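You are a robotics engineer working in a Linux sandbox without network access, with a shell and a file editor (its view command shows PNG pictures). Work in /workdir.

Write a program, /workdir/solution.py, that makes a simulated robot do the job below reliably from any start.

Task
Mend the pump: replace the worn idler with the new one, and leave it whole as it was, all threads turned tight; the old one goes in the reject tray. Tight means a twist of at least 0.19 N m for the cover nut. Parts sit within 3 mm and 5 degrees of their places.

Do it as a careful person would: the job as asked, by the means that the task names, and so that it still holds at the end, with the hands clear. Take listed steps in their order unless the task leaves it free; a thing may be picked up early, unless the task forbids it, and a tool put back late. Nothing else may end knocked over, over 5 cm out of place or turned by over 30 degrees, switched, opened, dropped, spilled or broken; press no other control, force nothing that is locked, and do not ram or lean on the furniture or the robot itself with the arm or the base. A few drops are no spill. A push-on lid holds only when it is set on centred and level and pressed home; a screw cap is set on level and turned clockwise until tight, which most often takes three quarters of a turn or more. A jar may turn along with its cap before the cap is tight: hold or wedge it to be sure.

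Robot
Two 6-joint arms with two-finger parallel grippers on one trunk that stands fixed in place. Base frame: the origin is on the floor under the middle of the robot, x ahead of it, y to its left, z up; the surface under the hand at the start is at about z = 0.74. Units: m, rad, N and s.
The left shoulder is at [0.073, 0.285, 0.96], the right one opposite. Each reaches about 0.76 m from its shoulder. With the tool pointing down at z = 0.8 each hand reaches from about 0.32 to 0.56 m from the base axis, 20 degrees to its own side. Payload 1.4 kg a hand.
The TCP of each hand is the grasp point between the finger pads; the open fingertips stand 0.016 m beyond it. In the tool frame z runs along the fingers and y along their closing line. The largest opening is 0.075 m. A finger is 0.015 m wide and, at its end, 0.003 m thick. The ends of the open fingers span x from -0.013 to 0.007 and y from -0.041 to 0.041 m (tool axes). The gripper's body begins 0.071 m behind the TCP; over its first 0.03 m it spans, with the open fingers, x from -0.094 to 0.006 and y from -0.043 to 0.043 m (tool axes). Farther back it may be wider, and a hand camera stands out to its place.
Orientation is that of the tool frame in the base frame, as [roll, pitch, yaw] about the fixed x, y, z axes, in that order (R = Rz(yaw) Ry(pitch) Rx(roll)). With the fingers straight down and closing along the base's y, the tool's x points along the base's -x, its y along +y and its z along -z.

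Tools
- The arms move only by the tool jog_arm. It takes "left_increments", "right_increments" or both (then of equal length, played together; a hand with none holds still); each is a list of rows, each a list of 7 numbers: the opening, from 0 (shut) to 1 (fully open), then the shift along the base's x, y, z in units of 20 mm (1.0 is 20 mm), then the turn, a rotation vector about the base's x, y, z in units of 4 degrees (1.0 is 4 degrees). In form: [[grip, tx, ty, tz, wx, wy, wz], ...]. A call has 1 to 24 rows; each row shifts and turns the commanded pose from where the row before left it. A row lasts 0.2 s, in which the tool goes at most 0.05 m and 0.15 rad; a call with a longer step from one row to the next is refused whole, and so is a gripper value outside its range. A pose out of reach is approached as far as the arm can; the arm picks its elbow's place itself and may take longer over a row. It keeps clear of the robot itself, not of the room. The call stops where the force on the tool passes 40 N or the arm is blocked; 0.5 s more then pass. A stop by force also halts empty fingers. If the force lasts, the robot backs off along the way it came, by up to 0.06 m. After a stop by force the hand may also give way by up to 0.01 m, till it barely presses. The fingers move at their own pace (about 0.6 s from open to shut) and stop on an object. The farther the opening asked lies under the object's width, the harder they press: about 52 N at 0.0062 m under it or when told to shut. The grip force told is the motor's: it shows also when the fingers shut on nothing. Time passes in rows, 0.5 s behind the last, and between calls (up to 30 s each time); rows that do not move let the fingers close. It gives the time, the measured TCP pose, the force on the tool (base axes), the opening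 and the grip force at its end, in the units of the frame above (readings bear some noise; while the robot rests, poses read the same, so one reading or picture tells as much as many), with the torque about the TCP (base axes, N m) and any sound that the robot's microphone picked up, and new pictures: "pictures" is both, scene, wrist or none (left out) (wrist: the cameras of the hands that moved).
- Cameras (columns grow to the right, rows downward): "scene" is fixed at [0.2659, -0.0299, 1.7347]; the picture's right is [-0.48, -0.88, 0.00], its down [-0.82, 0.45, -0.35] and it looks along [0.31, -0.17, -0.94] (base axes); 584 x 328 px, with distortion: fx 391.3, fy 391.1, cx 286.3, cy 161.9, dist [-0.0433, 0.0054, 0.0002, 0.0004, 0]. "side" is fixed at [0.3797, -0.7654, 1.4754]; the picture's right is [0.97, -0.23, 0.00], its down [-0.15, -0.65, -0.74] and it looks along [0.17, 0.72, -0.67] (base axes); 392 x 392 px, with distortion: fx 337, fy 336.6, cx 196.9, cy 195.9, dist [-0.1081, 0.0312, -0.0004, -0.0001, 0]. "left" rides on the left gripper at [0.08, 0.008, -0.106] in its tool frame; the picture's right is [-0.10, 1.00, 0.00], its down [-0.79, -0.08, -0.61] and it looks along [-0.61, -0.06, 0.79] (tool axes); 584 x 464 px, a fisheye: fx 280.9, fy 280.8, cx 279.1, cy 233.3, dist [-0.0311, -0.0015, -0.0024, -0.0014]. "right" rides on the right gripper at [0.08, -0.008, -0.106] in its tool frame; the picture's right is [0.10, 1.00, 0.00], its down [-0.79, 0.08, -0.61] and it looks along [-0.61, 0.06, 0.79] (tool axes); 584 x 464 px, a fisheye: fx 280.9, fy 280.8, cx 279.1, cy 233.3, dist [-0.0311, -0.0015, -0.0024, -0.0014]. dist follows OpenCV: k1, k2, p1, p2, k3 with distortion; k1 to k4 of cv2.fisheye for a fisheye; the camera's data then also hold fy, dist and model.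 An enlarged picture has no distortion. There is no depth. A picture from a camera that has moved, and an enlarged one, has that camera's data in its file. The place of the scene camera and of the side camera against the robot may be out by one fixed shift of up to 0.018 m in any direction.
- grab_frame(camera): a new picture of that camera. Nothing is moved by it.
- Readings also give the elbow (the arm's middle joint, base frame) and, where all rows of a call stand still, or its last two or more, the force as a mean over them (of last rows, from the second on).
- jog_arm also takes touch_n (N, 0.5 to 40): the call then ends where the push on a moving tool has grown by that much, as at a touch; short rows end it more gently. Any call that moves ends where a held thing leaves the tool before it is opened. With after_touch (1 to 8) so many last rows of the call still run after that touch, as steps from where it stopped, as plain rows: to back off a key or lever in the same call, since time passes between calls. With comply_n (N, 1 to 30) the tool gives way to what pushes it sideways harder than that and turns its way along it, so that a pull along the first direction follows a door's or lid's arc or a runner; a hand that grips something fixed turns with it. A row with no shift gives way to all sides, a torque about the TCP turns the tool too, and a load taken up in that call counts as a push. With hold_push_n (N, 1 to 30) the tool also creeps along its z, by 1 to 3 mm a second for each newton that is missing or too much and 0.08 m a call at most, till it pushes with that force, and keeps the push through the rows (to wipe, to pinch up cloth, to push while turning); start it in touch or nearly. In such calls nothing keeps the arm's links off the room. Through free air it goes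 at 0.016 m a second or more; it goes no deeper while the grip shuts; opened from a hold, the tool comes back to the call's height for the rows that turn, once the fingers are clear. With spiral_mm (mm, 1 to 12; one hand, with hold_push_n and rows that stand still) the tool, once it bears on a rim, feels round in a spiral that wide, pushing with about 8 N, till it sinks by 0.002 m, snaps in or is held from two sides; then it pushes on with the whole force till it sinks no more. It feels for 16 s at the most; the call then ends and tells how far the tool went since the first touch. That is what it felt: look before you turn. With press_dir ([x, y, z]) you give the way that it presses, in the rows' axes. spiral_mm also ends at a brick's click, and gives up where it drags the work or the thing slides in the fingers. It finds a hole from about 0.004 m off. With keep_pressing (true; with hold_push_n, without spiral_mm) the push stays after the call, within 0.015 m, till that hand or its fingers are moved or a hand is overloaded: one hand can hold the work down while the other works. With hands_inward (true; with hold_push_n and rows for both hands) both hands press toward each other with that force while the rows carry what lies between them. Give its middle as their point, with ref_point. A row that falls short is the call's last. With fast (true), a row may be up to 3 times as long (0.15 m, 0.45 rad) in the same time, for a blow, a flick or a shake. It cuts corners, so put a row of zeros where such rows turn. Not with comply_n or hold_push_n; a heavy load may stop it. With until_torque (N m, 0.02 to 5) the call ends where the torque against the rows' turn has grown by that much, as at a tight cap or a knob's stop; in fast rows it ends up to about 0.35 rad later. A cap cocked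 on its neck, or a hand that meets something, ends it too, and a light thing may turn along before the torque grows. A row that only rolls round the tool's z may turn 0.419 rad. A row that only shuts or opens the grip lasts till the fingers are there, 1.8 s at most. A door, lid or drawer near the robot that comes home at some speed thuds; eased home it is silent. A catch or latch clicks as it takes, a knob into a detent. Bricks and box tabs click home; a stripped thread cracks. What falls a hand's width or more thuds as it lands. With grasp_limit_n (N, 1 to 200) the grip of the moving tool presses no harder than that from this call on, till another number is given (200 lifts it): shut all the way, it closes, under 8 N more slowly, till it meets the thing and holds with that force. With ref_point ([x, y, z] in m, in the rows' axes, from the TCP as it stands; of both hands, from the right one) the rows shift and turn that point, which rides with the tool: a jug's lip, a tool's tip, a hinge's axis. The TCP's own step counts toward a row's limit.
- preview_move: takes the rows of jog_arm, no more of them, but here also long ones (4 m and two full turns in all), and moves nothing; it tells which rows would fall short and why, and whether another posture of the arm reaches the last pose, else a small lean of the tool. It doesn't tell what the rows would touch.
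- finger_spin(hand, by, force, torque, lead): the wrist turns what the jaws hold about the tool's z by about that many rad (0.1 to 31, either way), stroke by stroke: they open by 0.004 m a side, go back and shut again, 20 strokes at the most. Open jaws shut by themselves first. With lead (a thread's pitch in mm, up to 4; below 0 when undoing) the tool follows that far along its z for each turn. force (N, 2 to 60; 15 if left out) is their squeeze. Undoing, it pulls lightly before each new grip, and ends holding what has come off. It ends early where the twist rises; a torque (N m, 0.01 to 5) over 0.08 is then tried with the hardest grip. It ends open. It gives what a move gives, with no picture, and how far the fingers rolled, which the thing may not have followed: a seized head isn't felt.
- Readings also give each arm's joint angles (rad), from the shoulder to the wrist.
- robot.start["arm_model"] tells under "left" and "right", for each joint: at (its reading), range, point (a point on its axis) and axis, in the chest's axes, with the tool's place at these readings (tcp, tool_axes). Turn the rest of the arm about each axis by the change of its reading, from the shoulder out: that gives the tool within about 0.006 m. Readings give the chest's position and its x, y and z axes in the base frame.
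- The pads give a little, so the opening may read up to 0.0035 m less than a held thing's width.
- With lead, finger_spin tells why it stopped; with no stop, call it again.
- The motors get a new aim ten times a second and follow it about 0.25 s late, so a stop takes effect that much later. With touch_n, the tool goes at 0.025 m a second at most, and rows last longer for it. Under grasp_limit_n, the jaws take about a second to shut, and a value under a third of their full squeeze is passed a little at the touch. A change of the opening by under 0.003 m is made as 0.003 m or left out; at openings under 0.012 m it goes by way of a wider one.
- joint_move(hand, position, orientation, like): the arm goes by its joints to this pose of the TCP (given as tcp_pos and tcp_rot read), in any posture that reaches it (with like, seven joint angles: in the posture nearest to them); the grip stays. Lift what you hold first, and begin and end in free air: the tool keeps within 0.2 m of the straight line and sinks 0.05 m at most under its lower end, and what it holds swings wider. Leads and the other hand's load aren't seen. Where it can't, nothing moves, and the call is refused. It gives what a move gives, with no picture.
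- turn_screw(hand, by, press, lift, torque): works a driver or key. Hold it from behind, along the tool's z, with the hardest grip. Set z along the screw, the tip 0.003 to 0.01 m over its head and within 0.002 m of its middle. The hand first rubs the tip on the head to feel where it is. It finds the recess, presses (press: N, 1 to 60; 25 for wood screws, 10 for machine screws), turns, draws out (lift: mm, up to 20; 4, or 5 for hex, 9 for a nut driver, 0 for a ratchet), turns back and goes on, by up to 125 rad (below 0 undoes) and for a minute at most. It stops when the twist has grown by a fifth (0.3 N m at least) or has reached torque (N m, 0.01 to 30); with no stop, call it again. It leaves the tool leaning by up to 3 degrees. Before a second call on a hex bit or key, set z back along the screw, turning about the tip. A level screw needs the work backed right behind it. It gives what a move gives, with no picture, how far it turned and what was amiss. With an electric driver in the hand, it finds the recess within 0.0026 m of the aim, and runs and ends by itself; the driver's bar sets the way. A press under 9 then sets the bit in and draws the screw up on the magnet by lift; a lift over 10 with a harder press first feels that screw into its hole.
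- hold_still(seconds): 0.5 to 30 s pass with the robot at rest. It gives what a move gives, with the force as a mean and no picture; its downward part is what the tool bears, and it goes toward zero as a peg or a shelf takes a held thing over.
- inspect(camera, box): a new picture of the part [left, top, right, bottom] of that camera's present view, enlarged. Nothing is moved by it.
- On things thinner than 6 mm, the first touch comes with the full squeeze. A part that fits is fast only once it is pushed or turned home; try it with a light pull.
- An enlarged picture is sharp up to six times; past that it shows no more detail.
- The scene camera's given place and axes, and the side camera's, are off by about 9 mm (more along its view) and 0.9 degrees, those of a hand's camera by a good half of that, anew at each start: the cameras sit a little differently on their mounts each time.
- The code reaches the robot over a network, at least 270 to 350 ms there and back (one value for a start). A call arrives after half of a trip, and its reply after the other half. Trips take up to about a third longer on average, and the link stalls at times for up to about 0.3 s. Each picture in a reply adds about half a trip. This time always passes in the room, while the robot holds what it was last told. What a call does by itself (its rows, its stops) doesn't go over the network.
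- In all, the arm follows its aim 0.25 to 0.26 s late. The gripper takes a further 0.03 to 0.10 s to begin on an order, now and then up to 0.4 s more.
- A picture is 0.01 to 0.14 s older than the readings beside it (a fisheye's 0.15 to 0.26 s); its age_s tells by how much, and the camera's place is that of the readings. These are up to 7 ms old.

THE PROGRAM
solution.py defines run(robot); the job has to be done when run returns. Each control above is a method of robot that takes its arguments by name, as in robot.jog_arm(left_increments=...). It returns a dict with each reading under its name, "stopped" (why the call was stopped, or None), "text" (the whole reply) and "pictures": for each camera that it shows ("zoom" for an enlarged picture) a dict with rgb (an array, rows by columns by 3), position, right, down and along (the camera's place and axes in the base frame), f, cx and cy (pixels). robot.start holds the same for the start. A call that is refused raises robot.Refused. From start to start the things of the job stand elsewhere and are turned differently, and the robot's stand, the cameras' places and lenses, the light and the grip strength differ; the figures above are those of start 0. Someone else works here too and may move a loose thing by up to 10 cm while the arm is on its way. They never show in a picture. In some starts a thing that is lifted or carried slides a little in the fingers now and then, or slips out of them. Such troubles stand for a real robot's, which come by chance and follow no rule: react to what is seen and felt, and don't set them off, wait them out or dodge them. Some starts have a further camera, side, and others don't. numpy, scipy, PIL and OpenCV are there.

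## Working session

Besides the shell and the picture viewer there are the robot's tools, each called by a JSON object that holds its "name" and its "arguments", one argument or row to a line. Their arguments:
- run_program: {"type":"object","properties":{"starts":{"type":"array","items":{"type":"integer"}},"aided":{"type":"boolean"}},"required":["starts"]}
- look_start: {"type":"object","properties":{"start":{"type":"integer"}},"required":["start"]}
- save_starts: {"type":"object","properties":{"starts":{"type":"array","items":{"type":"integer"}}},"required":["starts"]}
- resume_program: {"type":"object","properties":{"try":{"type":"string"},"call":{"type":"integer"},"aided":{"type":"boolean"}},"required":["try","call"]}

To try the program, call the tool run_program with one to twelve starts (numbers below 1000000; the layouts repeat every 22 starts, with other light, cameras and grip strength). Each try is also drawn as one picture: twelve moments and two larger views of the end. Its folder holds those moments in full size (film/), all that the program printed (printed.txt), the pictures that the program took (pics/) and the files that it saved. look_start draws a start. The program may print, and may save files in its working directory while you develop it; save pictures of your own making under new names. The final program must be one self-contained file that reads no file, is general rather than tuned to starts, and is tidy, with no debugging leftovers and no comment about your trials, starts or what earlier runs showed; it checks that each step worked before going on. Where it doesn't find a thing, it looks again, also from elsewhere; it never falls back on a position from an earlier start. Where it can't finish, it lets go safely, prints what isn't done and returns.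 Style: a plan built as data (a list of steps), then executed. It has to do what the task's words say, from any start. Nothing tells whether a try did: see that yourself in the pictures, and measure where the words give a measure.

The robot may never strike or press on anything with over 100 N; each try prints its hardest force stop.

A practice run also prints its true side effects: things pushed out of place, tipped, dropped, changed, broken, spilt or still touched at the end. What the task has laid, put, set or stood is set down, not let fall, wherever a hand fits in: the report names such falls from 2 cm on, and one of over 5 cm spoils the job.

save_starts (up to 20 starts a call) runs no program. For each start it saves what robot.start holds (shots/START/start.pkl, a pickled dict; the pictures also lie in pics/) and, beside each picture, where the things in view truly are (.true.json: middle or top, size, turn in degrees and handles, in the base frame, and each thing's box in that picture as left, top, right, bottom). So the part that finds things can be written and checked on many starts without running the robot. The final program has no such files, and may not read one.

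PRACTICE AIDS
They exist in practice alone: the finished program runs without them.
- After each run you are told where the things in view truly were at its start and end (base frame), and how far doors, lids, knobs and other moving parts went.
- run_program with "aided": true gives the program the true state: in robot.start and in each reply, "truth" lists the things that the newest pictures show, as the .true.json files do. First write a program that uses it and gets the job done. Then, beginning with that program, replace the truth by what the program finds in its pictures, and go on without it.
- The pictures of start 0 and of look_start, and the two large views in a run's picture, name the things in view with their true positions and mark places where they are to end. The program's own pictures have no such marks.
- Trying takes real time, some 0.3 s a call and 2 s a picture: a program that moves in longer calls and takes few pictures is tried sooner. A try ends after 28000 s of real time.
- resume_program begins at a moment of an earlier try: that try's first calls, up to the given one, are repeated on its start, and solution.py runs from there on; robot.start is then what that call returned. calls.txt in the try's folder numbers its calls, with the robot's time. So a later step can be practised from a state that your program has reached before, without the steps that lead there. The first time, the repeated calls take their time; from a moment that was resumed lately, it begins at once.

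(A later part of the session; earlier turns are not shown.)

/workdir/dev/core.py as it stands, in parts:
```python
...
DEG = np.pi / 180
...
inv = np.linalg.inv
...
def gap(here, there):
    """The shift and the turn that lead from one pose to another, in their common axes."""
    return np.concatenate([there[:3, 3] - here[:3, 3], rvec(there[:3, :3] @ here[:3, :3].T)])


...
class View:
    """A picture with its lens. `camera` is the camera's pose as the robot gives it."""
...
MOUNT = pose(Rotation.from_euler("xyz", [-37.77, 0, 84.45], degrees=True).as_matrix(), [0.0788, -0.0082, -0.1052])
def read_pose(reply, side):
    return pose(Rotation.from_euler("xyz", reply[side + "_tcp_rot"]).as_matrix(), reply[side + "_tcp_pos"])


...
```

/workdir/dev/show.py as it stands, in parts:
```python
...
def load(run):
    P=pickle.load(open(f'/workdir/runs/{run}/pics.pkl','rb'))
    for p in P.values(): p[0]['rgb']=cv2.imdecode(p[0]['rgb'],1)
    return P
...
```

{"name": "run_program", "arguments": {
  "starts": [26,27,28,29,30,31,32,33,34,35,36,37],
  "aided": true
}}

```text
start 26: the program ran to its end; ended at 1621 s after 794 calls; force stops 0; side effects: none; picture: runs/031_start26/film.png
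truly, at the start (base frame, m): idler middle [0.368, -0.348, 0.76], turned -43.0 degrees; pump cover middle [0.47, -0.1, 0.792], turned -90.0 degrees; pump pulley middle [0.47, -0.082, 0.83], turned -90.0 degrees; cover nut middle [0.47, -0.042, 0.806], turned -90.0 degrees; cover nut middle [0.47, -0.158, 0.806], turned -90.0 degrees; worn idler middle [0.471, -0.119, 0.784], turned 75.0 degrees; pump scrap top [0.495, 0.17, 0.744], turned -87.0 degrees; reject tray middle [0.495, 0.17, 0.754], turned -87.0 degrees; safety goggles middle [0.625, -0.36, 0.777], turned -102.0 degrees
truly, at the end (base frame, m): driving gear middle [0.47, -0.082, 0.801], turned -90.0 degrees; idler middle [0.47, -0.118, 0.784], turned -105.0 degrees; pump cover middle [0.47, -0.1, 0.792], turned -90.0 degrees; pump pulley middle [0.47, -0.082, 0.83], turned -92.0 degrees; cover nut middle [0.47, -0.042, 0.806], turned -38.0 degrees; cover nut middle [0.47, -0.158, 0.806], turned 62.0 degrees; worn idler middle [0.491, 0.165, 0.764], turned 31.0 degrees; pump scrap top [0.495, 0.17, 0.744], turned -87.0 degrees; safety goggles middle [0.625, -0.36, 0.777], turned -102.0 degrees; reject tray middle [0.495, 0.17, 0.754], turned -87.0 degrees
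= draw_tight(first nut, 0.1745) -> 0.4100
= draw_tight(second nut, 0.1745) -> 0.4000
FINISHED #794 t1620.7 cpu157

start 27: the program ran to its end; ended at 2427 s after 1058 calls; force stops 1, the hardest at 42 N; side effects: none; picture: runs/031_start27/film.png
truly, at the start (base frame, m): idler middle [0.45, -0.338, 0.76], turned -104.0 degrees; pump cover middle [0.52, -0.2, 0.792], turned -90.0 degrees; pump pulley middle [0.52, -0.182, 0.83], turned -90.0 degrees; cover nut middle [0.52, -0.142, 0.806], turned -90.0 degrees; cover nut middle [0.52, -0.258, 0.806], turned -90.0 degrees; worn idler middle [0.521, -0.219, 0.784], turned 75.0 degrees; pump scrap top [0.545, 0.07, 0.744], turned -87.0 degrees; reject tray middle [0.545, 0.07, 0.754], turned -87.0 degrees
truly, at the end (base frame, m): driving gear middle [0.52, -0.182, 0.801], turned -90.0 degrees; idler middle [0.45, -0.338, 0.76], turned -104.0 degrees; pump cover middle [0.52, -0.2, 0.792], turned -90.0 degrees; pump pulley middle [0.373, -0.19, 0.748], turned -89.0 degrees; cover nut middle [0.415, -0.07, 0.75], turned -87.0 degrees; cover nut middle [0.358, -0.287, 0.75], turned -6.0 degrees; worn idler middle [0.521, -0.219, 0.784], turned 75.0 degrees; pump scrap top [0.545, 0.07, 0.744], turned -87.0 degrees; reject tray middle [0.545, 0.07, 0.754], turned -87.0 degrees; safety goggles middle [0.675, -0.46, 0.777], turned -102.0 degrees; rubber mallet middle [0.705, 0.13, 0.769], turned -86.0 degrees; leaflet middle [0.883, -0.133, 0.873], turned -90.0 degrees
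Setback: the hand does not come to rest at the pulley.
Setback: the hand does not come to rest at the pulley.
Setback: the hand does not come to rest at the first nut.
Setback: the hand does not come to rest at the second nut.
Setback: the hand does not come to rest at the cover.
Setback: the hand does not come to rest at the cover.
Setback: the hand does not come to rest at the cover.
Setback: the hand does not come to rest at the cover.
Setback: the cover does not come off.
Setback: the hand does not come to rest at the cover.
Setback: the hand does not come to rest at the cover.
Setback: the hand does not come to rest at the cover.
Setback: the hand does not come to rest at the cover.
Setback: the hand does not come to rest at the cover.
Setback: the hand does not come to rest at the cover.
Setback: the hand does not come to rest at the cover.
Setback: the hand does not come to rest at the cover.
Setback: the hand does not come to rest at the cover.
Setback: the hand does not come to rest at the cover.
Setback: the hand does not come to rest at the cover.
raise Hopeless("the step keeps failing")
<run_path>.Hopeless: the step keeps failing

start 28: the program ran to its end; ended at 1910 s after 969 calls; force stops 0; side effects: none; picture: runs/031_start28/film.png
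truly, at the start (base frame, m): idler middle [0.579, -0.344, 0.76], turned 12.0 degrees; pump cover middle [0.47, -0.25, 0.792], turned -90.0 degrees; pump pulley middle [0.47, -0.232, 0.83], turned -90.0 degrees; cover nut middle [0.47, -0.192, 0.806], turned -90.0 degrees; cover nut middle [0.47, -0.308, 0.806], turned -90.0 degrees; worn idler middle [0.471, -0.269, 0.784], turned 75.0 degrees; pump scrap top [0.495, 0.02, 0.744], turned -87.0 degrees; reject tray middle [0.495, 0.02, 0.754], turned -87.0 degrees; safety goggles middle [0.625, -0.51, 0.777], turned -102.0 degrees; rubber mallet middle [0.655, 0.08, 0.769], turned -86.0 degrees
truly, at the end (base frame, m): driving gear middle [0.47, -0.232, 0.801], turned -90.0 degrees; idler middle [0.47, -0.269, 0.784], turned 104.0 degrees; pump cover middle [0.469, -0.25, 0.792], turned -90.0 degrees; pump pulley middle [0.47, -0.232, 0.83], turned -93.0 degrees; cover nut middle [0.47, -0.192, 0.806], turned -94.0 degrees; cover nut middle [0.47, -0.308, 0.806], turned 78.0 degrees; worn idler middle [0.496, 0.02, 0.764], turned 15.0 degrees; pump scrap top [0.495, 0.02, 0.744], turned -87.0 degrees; reject tray middle [0.495, 0.02, 0.754], turned -87.0 degrees; rubber mallet middle [0.655, 0.08, 0.769], turned -86.0 degrees; safety goggles middle [0.625, -0.51, 0.777], turned -102.0 degrees
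Setback: the hand does not come to rest at the cover.
Setback: the hand does not come to rest at the second nut.
= draw_tight(first nut, 0.1745) -> 0.4000
= draw_tight(second nut, 0.1745) -> 0.3900
FINISHED #969 t1909.7 cpu192

start 29: the program ran to its end; ended at 1537 s after 789 calls; force stops 0; side effects: none; picture: runs/031_start29/film.png
truly, at the start (base frame, m): idler middle [0.571, -0.153, 0.76], turned 26.0 degrees; pump cover middle [0.47, -0.1, 0.792], turned -90.0 degrees; pump pulley middle [0.47, -0.082, 0.83], turned -90.0 degrees; cover nut middle [0.47, -0.042, 0.806], turned -90.0 degrees; cover nut middle [0.47, -0.158, 0.806], turned -90.0 degrees; worn idler middle [0.471, -0.119, 0.784], turned 75.0 degrees; pump scrap top [0.495, 0.17, 0.744], turned -87.0 degrees; reject tray middle [0.495, 0.17, 0.754], turned -87.0 degrees; safety goggles middle [0.625, -0.36, 0.777], turned -102.0 degrees; rubber mallet middle [0.655, 0.23, 0.769], turned -86.0 degrees
truly, at the end (base frame, m): driving gear middle [0.47, -0.082, 0.801], turned -90.0 degrees; idler middle [0.47, -0.118, 0.784], turned 104.0 degrees; pump cover middle [0.47, -0.1, 0.792], turned -90.0 degrees; pump pulley middle [0.47, -0.082, 0.83], turned -92.0 degrees; cover nut middle [0.47, -0.042, 0.806], turned -37.0 degrees; cover nut middle [0.47, -0.158, 0.806], turned 61.0 degrees; worn idler middle [0.494, 0.166, 0.764], turned 46.0 degrees; pump scrap top [0.495, 0.17, 0.744], turned -87.0 degrees; safety goggles middle [0.625, -0.36, 0.777], turned -102.0 degrees; reject tray middle [0.495, 0.17, 0.754], turned -87.0 degrees
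= draw_tight(first nut, 0.1745) -> 0.4400
= draw_tight(second nut, 0.1745) -> 0.3900
FINISHED #789 t1536.8 cpu147

start 30: the program ran to its end; ended at 1617 s after 847 calls; force stops 0; side effects: none; picture: runs/031_start30/film.png
truly, at the start (base frame, m): idler middle [0.369, -0.391, 0.76], turned 47.0 degrees; pump cover middle [0.47, -0.2, 0.792], turned -90.0 degrees; pump pulley middle [0.47, -0.182, 0.83], turned -90.0 degrees; cover nut middle [0.47, -0.142, 0.806], turned -90.0 degrees; cover nut middle [0.47, -0.258, 0.806], turned -90.0 degrees; pump scrap top [0.422, -0.061, 0.744], turned -153.0 degrees; reject tray middle [0.422, -0.061, 0.754], turned -153.0 degrees; safety goggles middle [0.625, -0.46, 0.777], turned -102.0 degrees; rubber mallet middle [0.655, 0.13, 0.769], turned -86.0 degrees
truly, at the end (base frame, m): driving gear middle [0.47, -0.182, 0.801], turned -90.0 degrees; idler middle [0.47, -0.218, 0.784], turned -15.0 degrees; pump cover middle [0.47, -0.2, 0.792], turned -90.0 degrees; pump pulley middle [0.47, -0.182, 0.83], turned -93.0 degrees; cover nut middle [0.47, -0.142, 0.806], turned -45.0 degrees; cover nut middle [0.47, -0.258, 0.806], turned 62.0 degrees; worn idler middle [0.444, -0.064, 0.764], turned 136.0 degrees; pump scrap top [0.422, -0.061, 0.744], turned -153.0 degrees; reject tray middle [0.422, -0.061, 0.754], turned -153.0 degrees; safety goggles middle [0.625, -0.46, 0.777], turned -102.0 degrees; rubber mallet middle [0.655, 0.13, 0.769], turned -86.0 degrees; leaflet middle [0.847, -0.155, 0.873], turned -91.0 degrees
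Setback: the first nut is not where it was.
ASTRAY first nut state 449
FOUND 454 [238.21  19.69   3.11] r[ 0.    0.   76.08] tilt0 base [ 482.12 -433.73  754.68]
TRUTH [('cover nut', [0.335, -0.19, 0.75], 0), ('cover nut', [0.491, -0.439, 0.75], 0)]
= draw_tight(first nut, 0.1745) -> 0.3900
= draw_tight(second nut, 0.1745) -> 0.4100
FINISHED #847 t1616.4 cpu166

start 31: the program ran to its end; ended at 2072 s after 1037 calls; force stops 1, the hardest at 52 N; side effects: none; picture: runs/031_start31/film.png
truly, at the start (base frame, m): idler middle [0.448, -0.247, 0.76], turned 20.0 degrees; pump cover middle [0.52, -0.15, 0.792], turned -90.0 degrees; pump pulley middle [0.52, -0.132, 0.83], turned -90.0 degrees; cover nut middle [0.52, -0.092, 0.806], turned -90.0 degrees; cover nut middle [0.52, -0.208, 0.806], turned -90.0 degrees; pump scrap top [0.545, 0.12, 0.744], turned -87.0 degrees; reject tray middle [0.545, 0.12, 0.754], turned -87.0 degrees
truly, at the end (base frame, m): driving gear middle [0.385, -0.374, 0.777], turned 136.0 degrees; idler middle [0.52, -0.169, 0.784], turned -58.0 degrees; pump cover middle [0.52, -0.15, 0.792], turned -90.0 degrees; pump pulley middle [0.375, -0.144, 0.748], turned -75.0 degrees; cover nut middle [0.52, -0.092, 0.806], turned -40.0 degrees; cover nut middle [0.52, -0.208, 0.806], turned 55.0 degrees; worn idler middle [0.552, 0.112, 0.764], turned 160.0 degrees; pump scrap top [0.545, 0.12, 0.744], turned -87.0 degrees; reject tray middle [0.545, 0.12, 0.754], turned -87.0 degrees; rubber mallet middle [0.705, 0.18, 0.769], turned -86.0 degrees; safety goggles middle [0.675, -0.41, 0.777], turned -102.0 degrees; leaflet middle [0.884, -0.205, 0.873], turned -90.0 degrees
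Setback: the arm was stopped: stopped in row 24 (right hand): the force on the tool passed its limit at 52 N (the readings are from after the stop); the commanded pose is now the measured one.
Setback: the key on the shaft is nowhere to be seen.
Setback: the key on the shaft is nowhere to be seen.
Setback: the key on the shaft is nowhere to be seen.
= draw_tight(first nut, 0.1745) -> 0.4300
= draw_tight(second nut, 0.1745) -> 0.3900
Setback: the key on the shaft is nowhere to be seen.
Setback: the key on the shaft is nowhere to be seen.
Setback: the key on the shaft is nowhere to be seen.
Setback: the key on the shaft is nowhere to be seen.
Setback: the key on the shaft is nowhere to be seen.
Setback: the key on the shaft is nowhere to be seen.
Setback: the key on the shaft is nowhere to be seen.
Setback: the key on the shaft is nowhere to be seen.
Setback: the key on the shaft is nowhere to be seen.
Setback: the key on the shaft is nowhere to be seen.
Setback: the key on the shaft is nowhere to be seen.
Setback: the key on the shaft is nowhere to be seen.
Setback: the key on the shaft is nowhere to be seen.
Setback: the key on the shaft is nowhere to be seen.
Setback: the key on the shaft is nowhere to be seen.
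Setback: the key on the shaft is nowhere to be seen.
raise Hopeless("the step keeps failing")
<run_path>.Hopeless: the step keeps failing

start 32: the program ran to its end; ended at 1633 s after 827 calls; force stops 0; side effects: none; picture: runs/031_start32/film.png
truly, at the start (base frame, m): idler middle [0.598, -0.296, 0.76], turned -17.0 degrees; pump cover middle [0.47, -0.2, 0.792], turned -90.0 degrees; pump pulley middle [0.47, -0.182, 0.83], turned -90.0 degrees; cover nut middle [0.47, -0.142, 0.806], turned -90.0 degrees; cover nut middle [0.47, -0.258, 0.806], turned -90.0 degrees; worn idler middle [0.471, -0.219, 0.784], turned 75.0 degrees; pump scrap top [0.418, -0.061, 0.744], turned -149.0 degrees; reject tray middle [0.418, -0.061, 0.754], turned -149.0 degrees; safety goggles middle [0.625, -0.46, 0.777], turned -102.0 degrees
truly, at the end (base frame, m): driving gear middle [0.47, -0.182, 0.801], turned -90.0 degrees; idler middle [0.47, -0.218, 0.784], turned 76.0 degrees; pump cover middle [0.47, -0.2, 0.792], turned -90.0 degrees; pump pulley middle [0.47, -0.182, 0.83], turned -89.0 degrees; cover nut middle [0.47, -0.142, 0.806], turned -38.0 degrees; cover nut middle [0.47, -0.258, 0.806], turned 65.0 degrees; worn idler middle [0.44, -0.05, 0.764], turned 135.0 degrees; pump scrap top [0.418, -0.061, 0.744], turned -149.0 degrees; reject tray middle [0.418, -0.061, 0.754], turned -149.0 degrees; safety goggles middle [0.625, -0.46, 0.777], turned -102.0 degrees; rubber mallet middle [0.655, 0.13, 0.769], turned -86.0 degrees
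Setback: the new idler lies otherwise than it seemed.
Setback: the new idler lies otherwise than it seemed.
Setback: the new idler is not where it was.
ASTRAY new idler state 391
FOUND 396 [ 94.32 124.35   2.27] r[  0.     0.   -17.94] tilt0 base [ 592.79 -304.79  761.87]
TRUTH [('idler', [0.598, -0.296, 0.76], 0), ('worn idler', [0.44, -0.05, 0.764], 0)]
= draw_tight(first nut, 0.1745) -> 0.3900
= draw_tight(second nut, 0.1745) -> 0.3600
FINISHED #827 t1632.5 cpu156

start 33: the program ran to its end; ended at 1659 s after 844 calls; force stops 0; side effects: none; picture: runs/031_start33/film.png
truly, at the start (base frame, m): idler middle [0.47, -0.4, 0.76], turned 87.0 degrees; pump cover middle [0.47, -0.2, 0.792], turned -90.0 degrees; pump pulley middle [0.47, -0.182, 0.83], turned -90.0 degrees; cover nut middle [0.47, -0.142, 0.806], turned -90.0 degrees; cover nut middle [0.47, -0.258, 0.806], turned -90.0 degrees; worn idler middle [0.471, -0.219, 0.784], turned 75.0 degrees; pump scrap top [0.495, 0.07, 0.744], turned -87.0 degrees; reject tray middle [0.495, 0.07, 0.754], turned -87.0 degrees; safety goggles middle [0.625, -0.46, 0.777], turned -102.0 degrees
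truly, at the end (base frame, m): driving gear middle [0.47, -0.182, 0.801], turned -90.0 degrees; idler middle [0.47, -0.218, 0.784], turned 14.0 degrees; pump cover middle [0.47, -0.2, 0.792], turned -90.0 degrees; pump pulley middle [0.47, -0.182, 0.83], turned -92.0 degrees; cover nut middle [0.47, -0.142, 0.806], turned -36.0 degrees; cover nut middle [0.47, -0.258, 0.806], turned 99.0 degrees; worn idler middle [0.485, 0.04, 0.764], turned 30.0 degrees; pump scrap top [0.495, 0.07, 0.744], turned -87.0 degrees; reject tray middle [0.495, 0.07, 0.754], turned -87.0 degrees; safety goggles middle [0.625, -0.46, 0.777], turned -102.0 degrees; rubber mallet middle [0.655, 0.13, 0.769], turned -86.0 degrees
Setback: the first nut left the fingers.
ASTRAY first nut state 136
FOUND 141 [ 99.19 -83.64   4.01] r[ 18.63 -13.74 105.  ] tilt20 base [ 385.62 -301.66  750.95]
TRUTH [('cover nut', [0.47, -0.142, 0.806], 0), ('cover nut', [0.38, -0.301, 0.75], 0)]
Setback: the first nut lies otherwise than it seemed.
= draw_tight(first nut, 0.1745) -> 0.4000
= draw_tight(second nut, 0.1745) -> 0.3900
FINISHED #844 t1659.0 cpu160

start 34: the program ran to its end; ended at 1142 s after 513 calls; force stops 1, the hardest at 43 N; side effects: none; picture: runs/031_start34/film.png
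truly, at the start (base frame, m): idler middle [0.511, -0.377, 0.76], turned 40.0 degrees; pump cover middle [0.52, -0.2, 0.792], turned -90.0 degrees; pump pulley middle [0.52, -0.182, 0.83], turned -90.0 degrees; cover nut middle [0.52, -0.142, 0.806], turned -90.0 degrees; cover nut middle [0.52, -0.258, 0.806], turned -90.0 degrees; worn idler middle [0.521, -0.219, 0.784], turned 75.0 degrees; pump scrap top [0.545, 0.07, 0.744], turned -87.0 degrees; reject tray middle [0.545, 0.07, 0.754], turned -87.0 degrees
truly, at the end (base frame, m): driving gear middle [0.52, -0.182, 0.801], turned -94.0 degrees; idler middle [0.511, -0.377, 0.76], turned 40.0 degrees; pump cover middle [0.33, -0.026, 0.75], turned -134.0 degrees; pump pulley middle [0.374, -0.19, 0.748], turned -89.0 degrees; cover nut middle [0.42, -0.072, 0.75], turned -109.0 degrees; cover nut middle [0.415, -0.398, 0.75], turned -21.0 degrees; worn idler middle [0.359, -0.321, 0.76], turned 168.0 degrees; pump scrap top [0.545, 0.07, 0.744], turned -87.0 degrees; safety goggles middle [0.675, -0.46, 0.777], turned -102.0 degrees
Setback: the first nut left the fingers.
ASTRAY first nut state 146
FOUND 151 [ 110.53 -118.56    1.49] r[ 0.  0. 91.] tilt0 base [ 392.44 -310.69  751.2 ]
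TRUTH [('cover nut', [0.52, -0.142, 0.806], 0), ('cover nut', [0.402, -0.311, 0.75], 0)]
Setback: the arm was stopped: stopped in row 4 (right hand): the force on the tool passed its limit at 43 N (the readings are from after the stop); the commanded pose is now the measured one.
Setback: there is no way to grip the worn idler.
Setback: the worn idler does not stay where it was put.
ASTRAY worn idler state 431
FOUND 436 [ 215.49 -190.59    5.82] r[ 0.   0.  59.7] tilt0 base [ 321.79 -413.38  764.56]
TRUTH [('idler', [0.511, -0.377, 0.76], 0), ('worn idler', [0.331, -0.414, 0.76], 0)]
Setback: there is no way to grip the worn idler.
Setback: there is no way to grip the worn idler.
Setback: the worn idler does not stay where it was put.
ASTRAY worn idler state 491
FOUND 513 [412.31 129.    11.23] r[-21.7   41.57 111.62] tilt39 base [ 651.92 -613.47  762.87]
TRUTH [('idler', [0.511, -0.377, 0.76], 0), ('worn idler', [0.359, -0.321, 0.76], 0)]
Setback: there is no way to grip the worn idler.
Setback: there is no way to grip the worn idler.
Setback: there is no way to grip the worn idler.
Setback: there is no way to grip the worn idler.
Setback: there is no way to grip the worn idler.
Setback: there is no way to grip the worn idler.
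Setback: there is no way to grip the worn idler.
Setback: there is no way to grip the worn idler.
Setback: there is no way to grip the worn idler.
Setback: there is no way to grip the worn idler.
raise Hopeless("the step keeps failing")
<run_path>.Hopeless: the step keeps failing

start 35: the program ran to its end; ended at 1661 s after 672 calls; force stops 1, the hardest at 44 N; side effects: none; picture: runs/031_start35/film.png
truly, at the start (base frame, m): idler middle [0.368, -0.258, 0.76], turned -89.0 degrees; pump cover middle [0.52, -0.15, 0.792], turned -90.0 degrees; pump pulley middle [0.52, -0.132, 0.83], turned -90.0 degrees; cover nut middle [0.52, -0.092, 0.806], turned -90.0 degrees; cover nut middle [0.52, -0.208, 0.806], turned -90.0 degrees; worn idler middle [0.521, -0.169, 0.784], turned 75.0 degrees; pump scrap top [0.545, 0.12, 0.744], turned -87.0 degrees; reject tray middle [0.545, 0.12, 0.754], turned -87.0 degrees; safety goggles middle [0.675, -0.41, 0.777], turned -102.0 degrees
truly, at the end (base frame, m): driving gear middle [0.52, -0.132, 0.801], turned -90.0 degrees; idler middle [0.368, -0.258, 0.76], turned -89.0 degrees; pump cover middle [0.384, -0.376, 0.75], turned -180.0 degrees; pump pulley middle [0.374, -0.144, 0.748], turned -75.0 degrees; cover nut middle [0.404, -0.038, 0.75], turned -105.0 degrees; cover nut middle [0.493, -0.302, 0.75], turned -21.0 degrees; worn idler middle [0.343, 0.018, 0.76], turned -164.0 degrees; pump scrap top [0.545, 0.12, 0.744], turned -87.0 degrees; reject tray middle [0.545, 0.12, 0.754], turned -87.0 degrees; rubber mallet middle [0.705, 0.18, 0.769], turned -86.0 degrees
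Setback: the cover does not come off.
Setback: there is no way to grip the worn idler.
Setback: there is no way to grip the worn idler.
Setback: there is no way to grip the worn idler.
Setback: there is no way to grip the worn idler.
Setback: there is no way to grip the worn idler.
Setback: there is no way to grip the worn idler.
Setback: there is no way to grip the worn idler.
Setback: there is no way to grip the worn idler.
Setback: there is no way to grip the worn idler.
Setback: there is no way to grip the worn idler.
Setback: there is no way to grip the worn idler.
Setback: there is no way to grip the worn idler.
Setback: there is no way to grip the worn idler.
Setback: there is no way to grip the worn idler.
Setback: there is no way to grip the worn idler.
Setback: there is no way to grip the worn idler.
raise Hopeless("the step keeps failing")
<run_path>.Hopeless: the step keeps failing

start 36: the program ran to its end; ended at 1817 s after 922 calls; force stops 0; side effects: none; picture: runs/031_start36/film.png
truly, at the start (base frame, m): idler middle [0.443, -0.12, 0.76], turned -45.0 degrees; pump cover middle [0.52, -0.15, 0.792], turned -90.0 degrees; pump pulley middle [0.52, -0.132, 0.83], turned -90.0 degrees; cover nut middle [0.52, -0.092, 0.806], turned -90.0 degrees; cover nut middle [0.52, -0.208, 0.806], turned -90.0 degrees; worn idler middle [0.521, -0.169, 0.784], turned 75.0 degrees; pump scrap top [0.545, 0.12, 0.744], turned -87.0 degrees; reject tray middle [0.545, 0.12, 0.754], turned -87.0 degrees; safety goggles middle [0.675, -0.41, 0.777], turned -102.0 degrees
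truly, at the end (base frame, m): driving gear middle [0.52, -0.132, 0.801], turned -91.0 degrees; idler middle [0.52, -0.168, 0.784], turned -165.0 degrees; pump cover middle [0.52, -0.15, 0.792], turned -90.0 degrees; pump pulley middle [0.52, -0.132, 0.83], turned -94.0 degrees; cover nut middle [0.52, -0.092, 0.806], turned -35.0 degrees; cover nut middle [0.52, -0.208, 0.806], turned 76.0 degrees; worn idler middle [0.549, 0.123, 0.764], turned 46.0 degrees; pump scrap top [0.545, 0.12, 0.744], turned -87.0 degrees; safety goggles middle [0.675, -0.41, 0.777], turned -102.0 degrees; reject tray middle [0.545, 0.12, 0.754], turned -87.0 degrees
Setback: the first nut left the fingers.
ASTRAY first nut state 144
FOUND 150 [ 289.8  -180.71   15.14] r[ 40.7  105.09 109.82] tilt89 base [ 341.72 -450.94  757.19]
TRUTH [('cover nut', [0.52, -0.092, 0.806], 0), ('cover nut', [0.348, -0.447, 0.753], 90)]
= draw_tight(first nut, 0.1745) -> 0.3800
= draw_tight(second nut, 0.1745) -> 0.4000
FINISHED #922 t1817.1 cpu195

start 37: the program ran to its end; ended at 1597 s after 783 calls; force stops 0; side effects: none; picture: runs/031_start37/film.png
truly, at the start (base frame, m): idler middle [0.442, -0.043, 0.76], turned -131.0 degrees; pump cover middle [0.47, -0.2, 0.792], turned -90.0 degrees; pump pulley middle [0.47, -0.182, 0.83], turned -90.0 degrees; cover nut middle [0.47, -0.142, 0.806], turned -90.0 degrees; cover nut middle [0.47, -0.258, 0.806], turned -90.0 degrees; worn idler middle [0.471, -0.219, 0.784], turned 75.0 degrees; pump scrap top [0.495, 0.07, 0.744], turned -87.0 degrees; reject tray middle [0.495, 0.07, 0.754], turned -87.0 degrees; safety goggles middle [0.625, -0.46, 0.777], turned -102.0 degrees; rubber mallet middle [0.655, 0.13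, 0.769], turned -86.0 degrees
truly, at the end (base frame, m): driving gear middle [0.47, -0.182, 0.801], turned -90.0 degrees; idler middle [0.47, -0.218, 0.784], turned 104.0 degrees; pump cover middle [0.469, -0.2, 0.792], turned -90.0 degrees; pump pulley middle [0.47, -0.182, 0.83], turned -90.0 degrees; cover nut middle [0.47, -0.142, 0.806], turned -37.0 degrees; cover nut middle [0.47, -0.258, 0.806], turned 48.0 degrees; worn idler middle [0.486, 0.047, 0.764], turned 30.0 degrees; pump scrap top [0.495, 0.07, 0.744], turned -87.0 degrees; safety goggles middle [0.625, -0.46, 0.777], turned -102.0 degrees; reject tray middle [0.495, 0.07, 0.754], turned -87.0 degrees; rubber mallet middle [0.655, 0.13, 0.769], turned -86.0 degrees
= draw_tight(first nut, 0.1745) -> 0.4600
= draw_tight(second nut, 0.1745) -> 0.4000
FINISHED #783 t1596.7 cpu162
```

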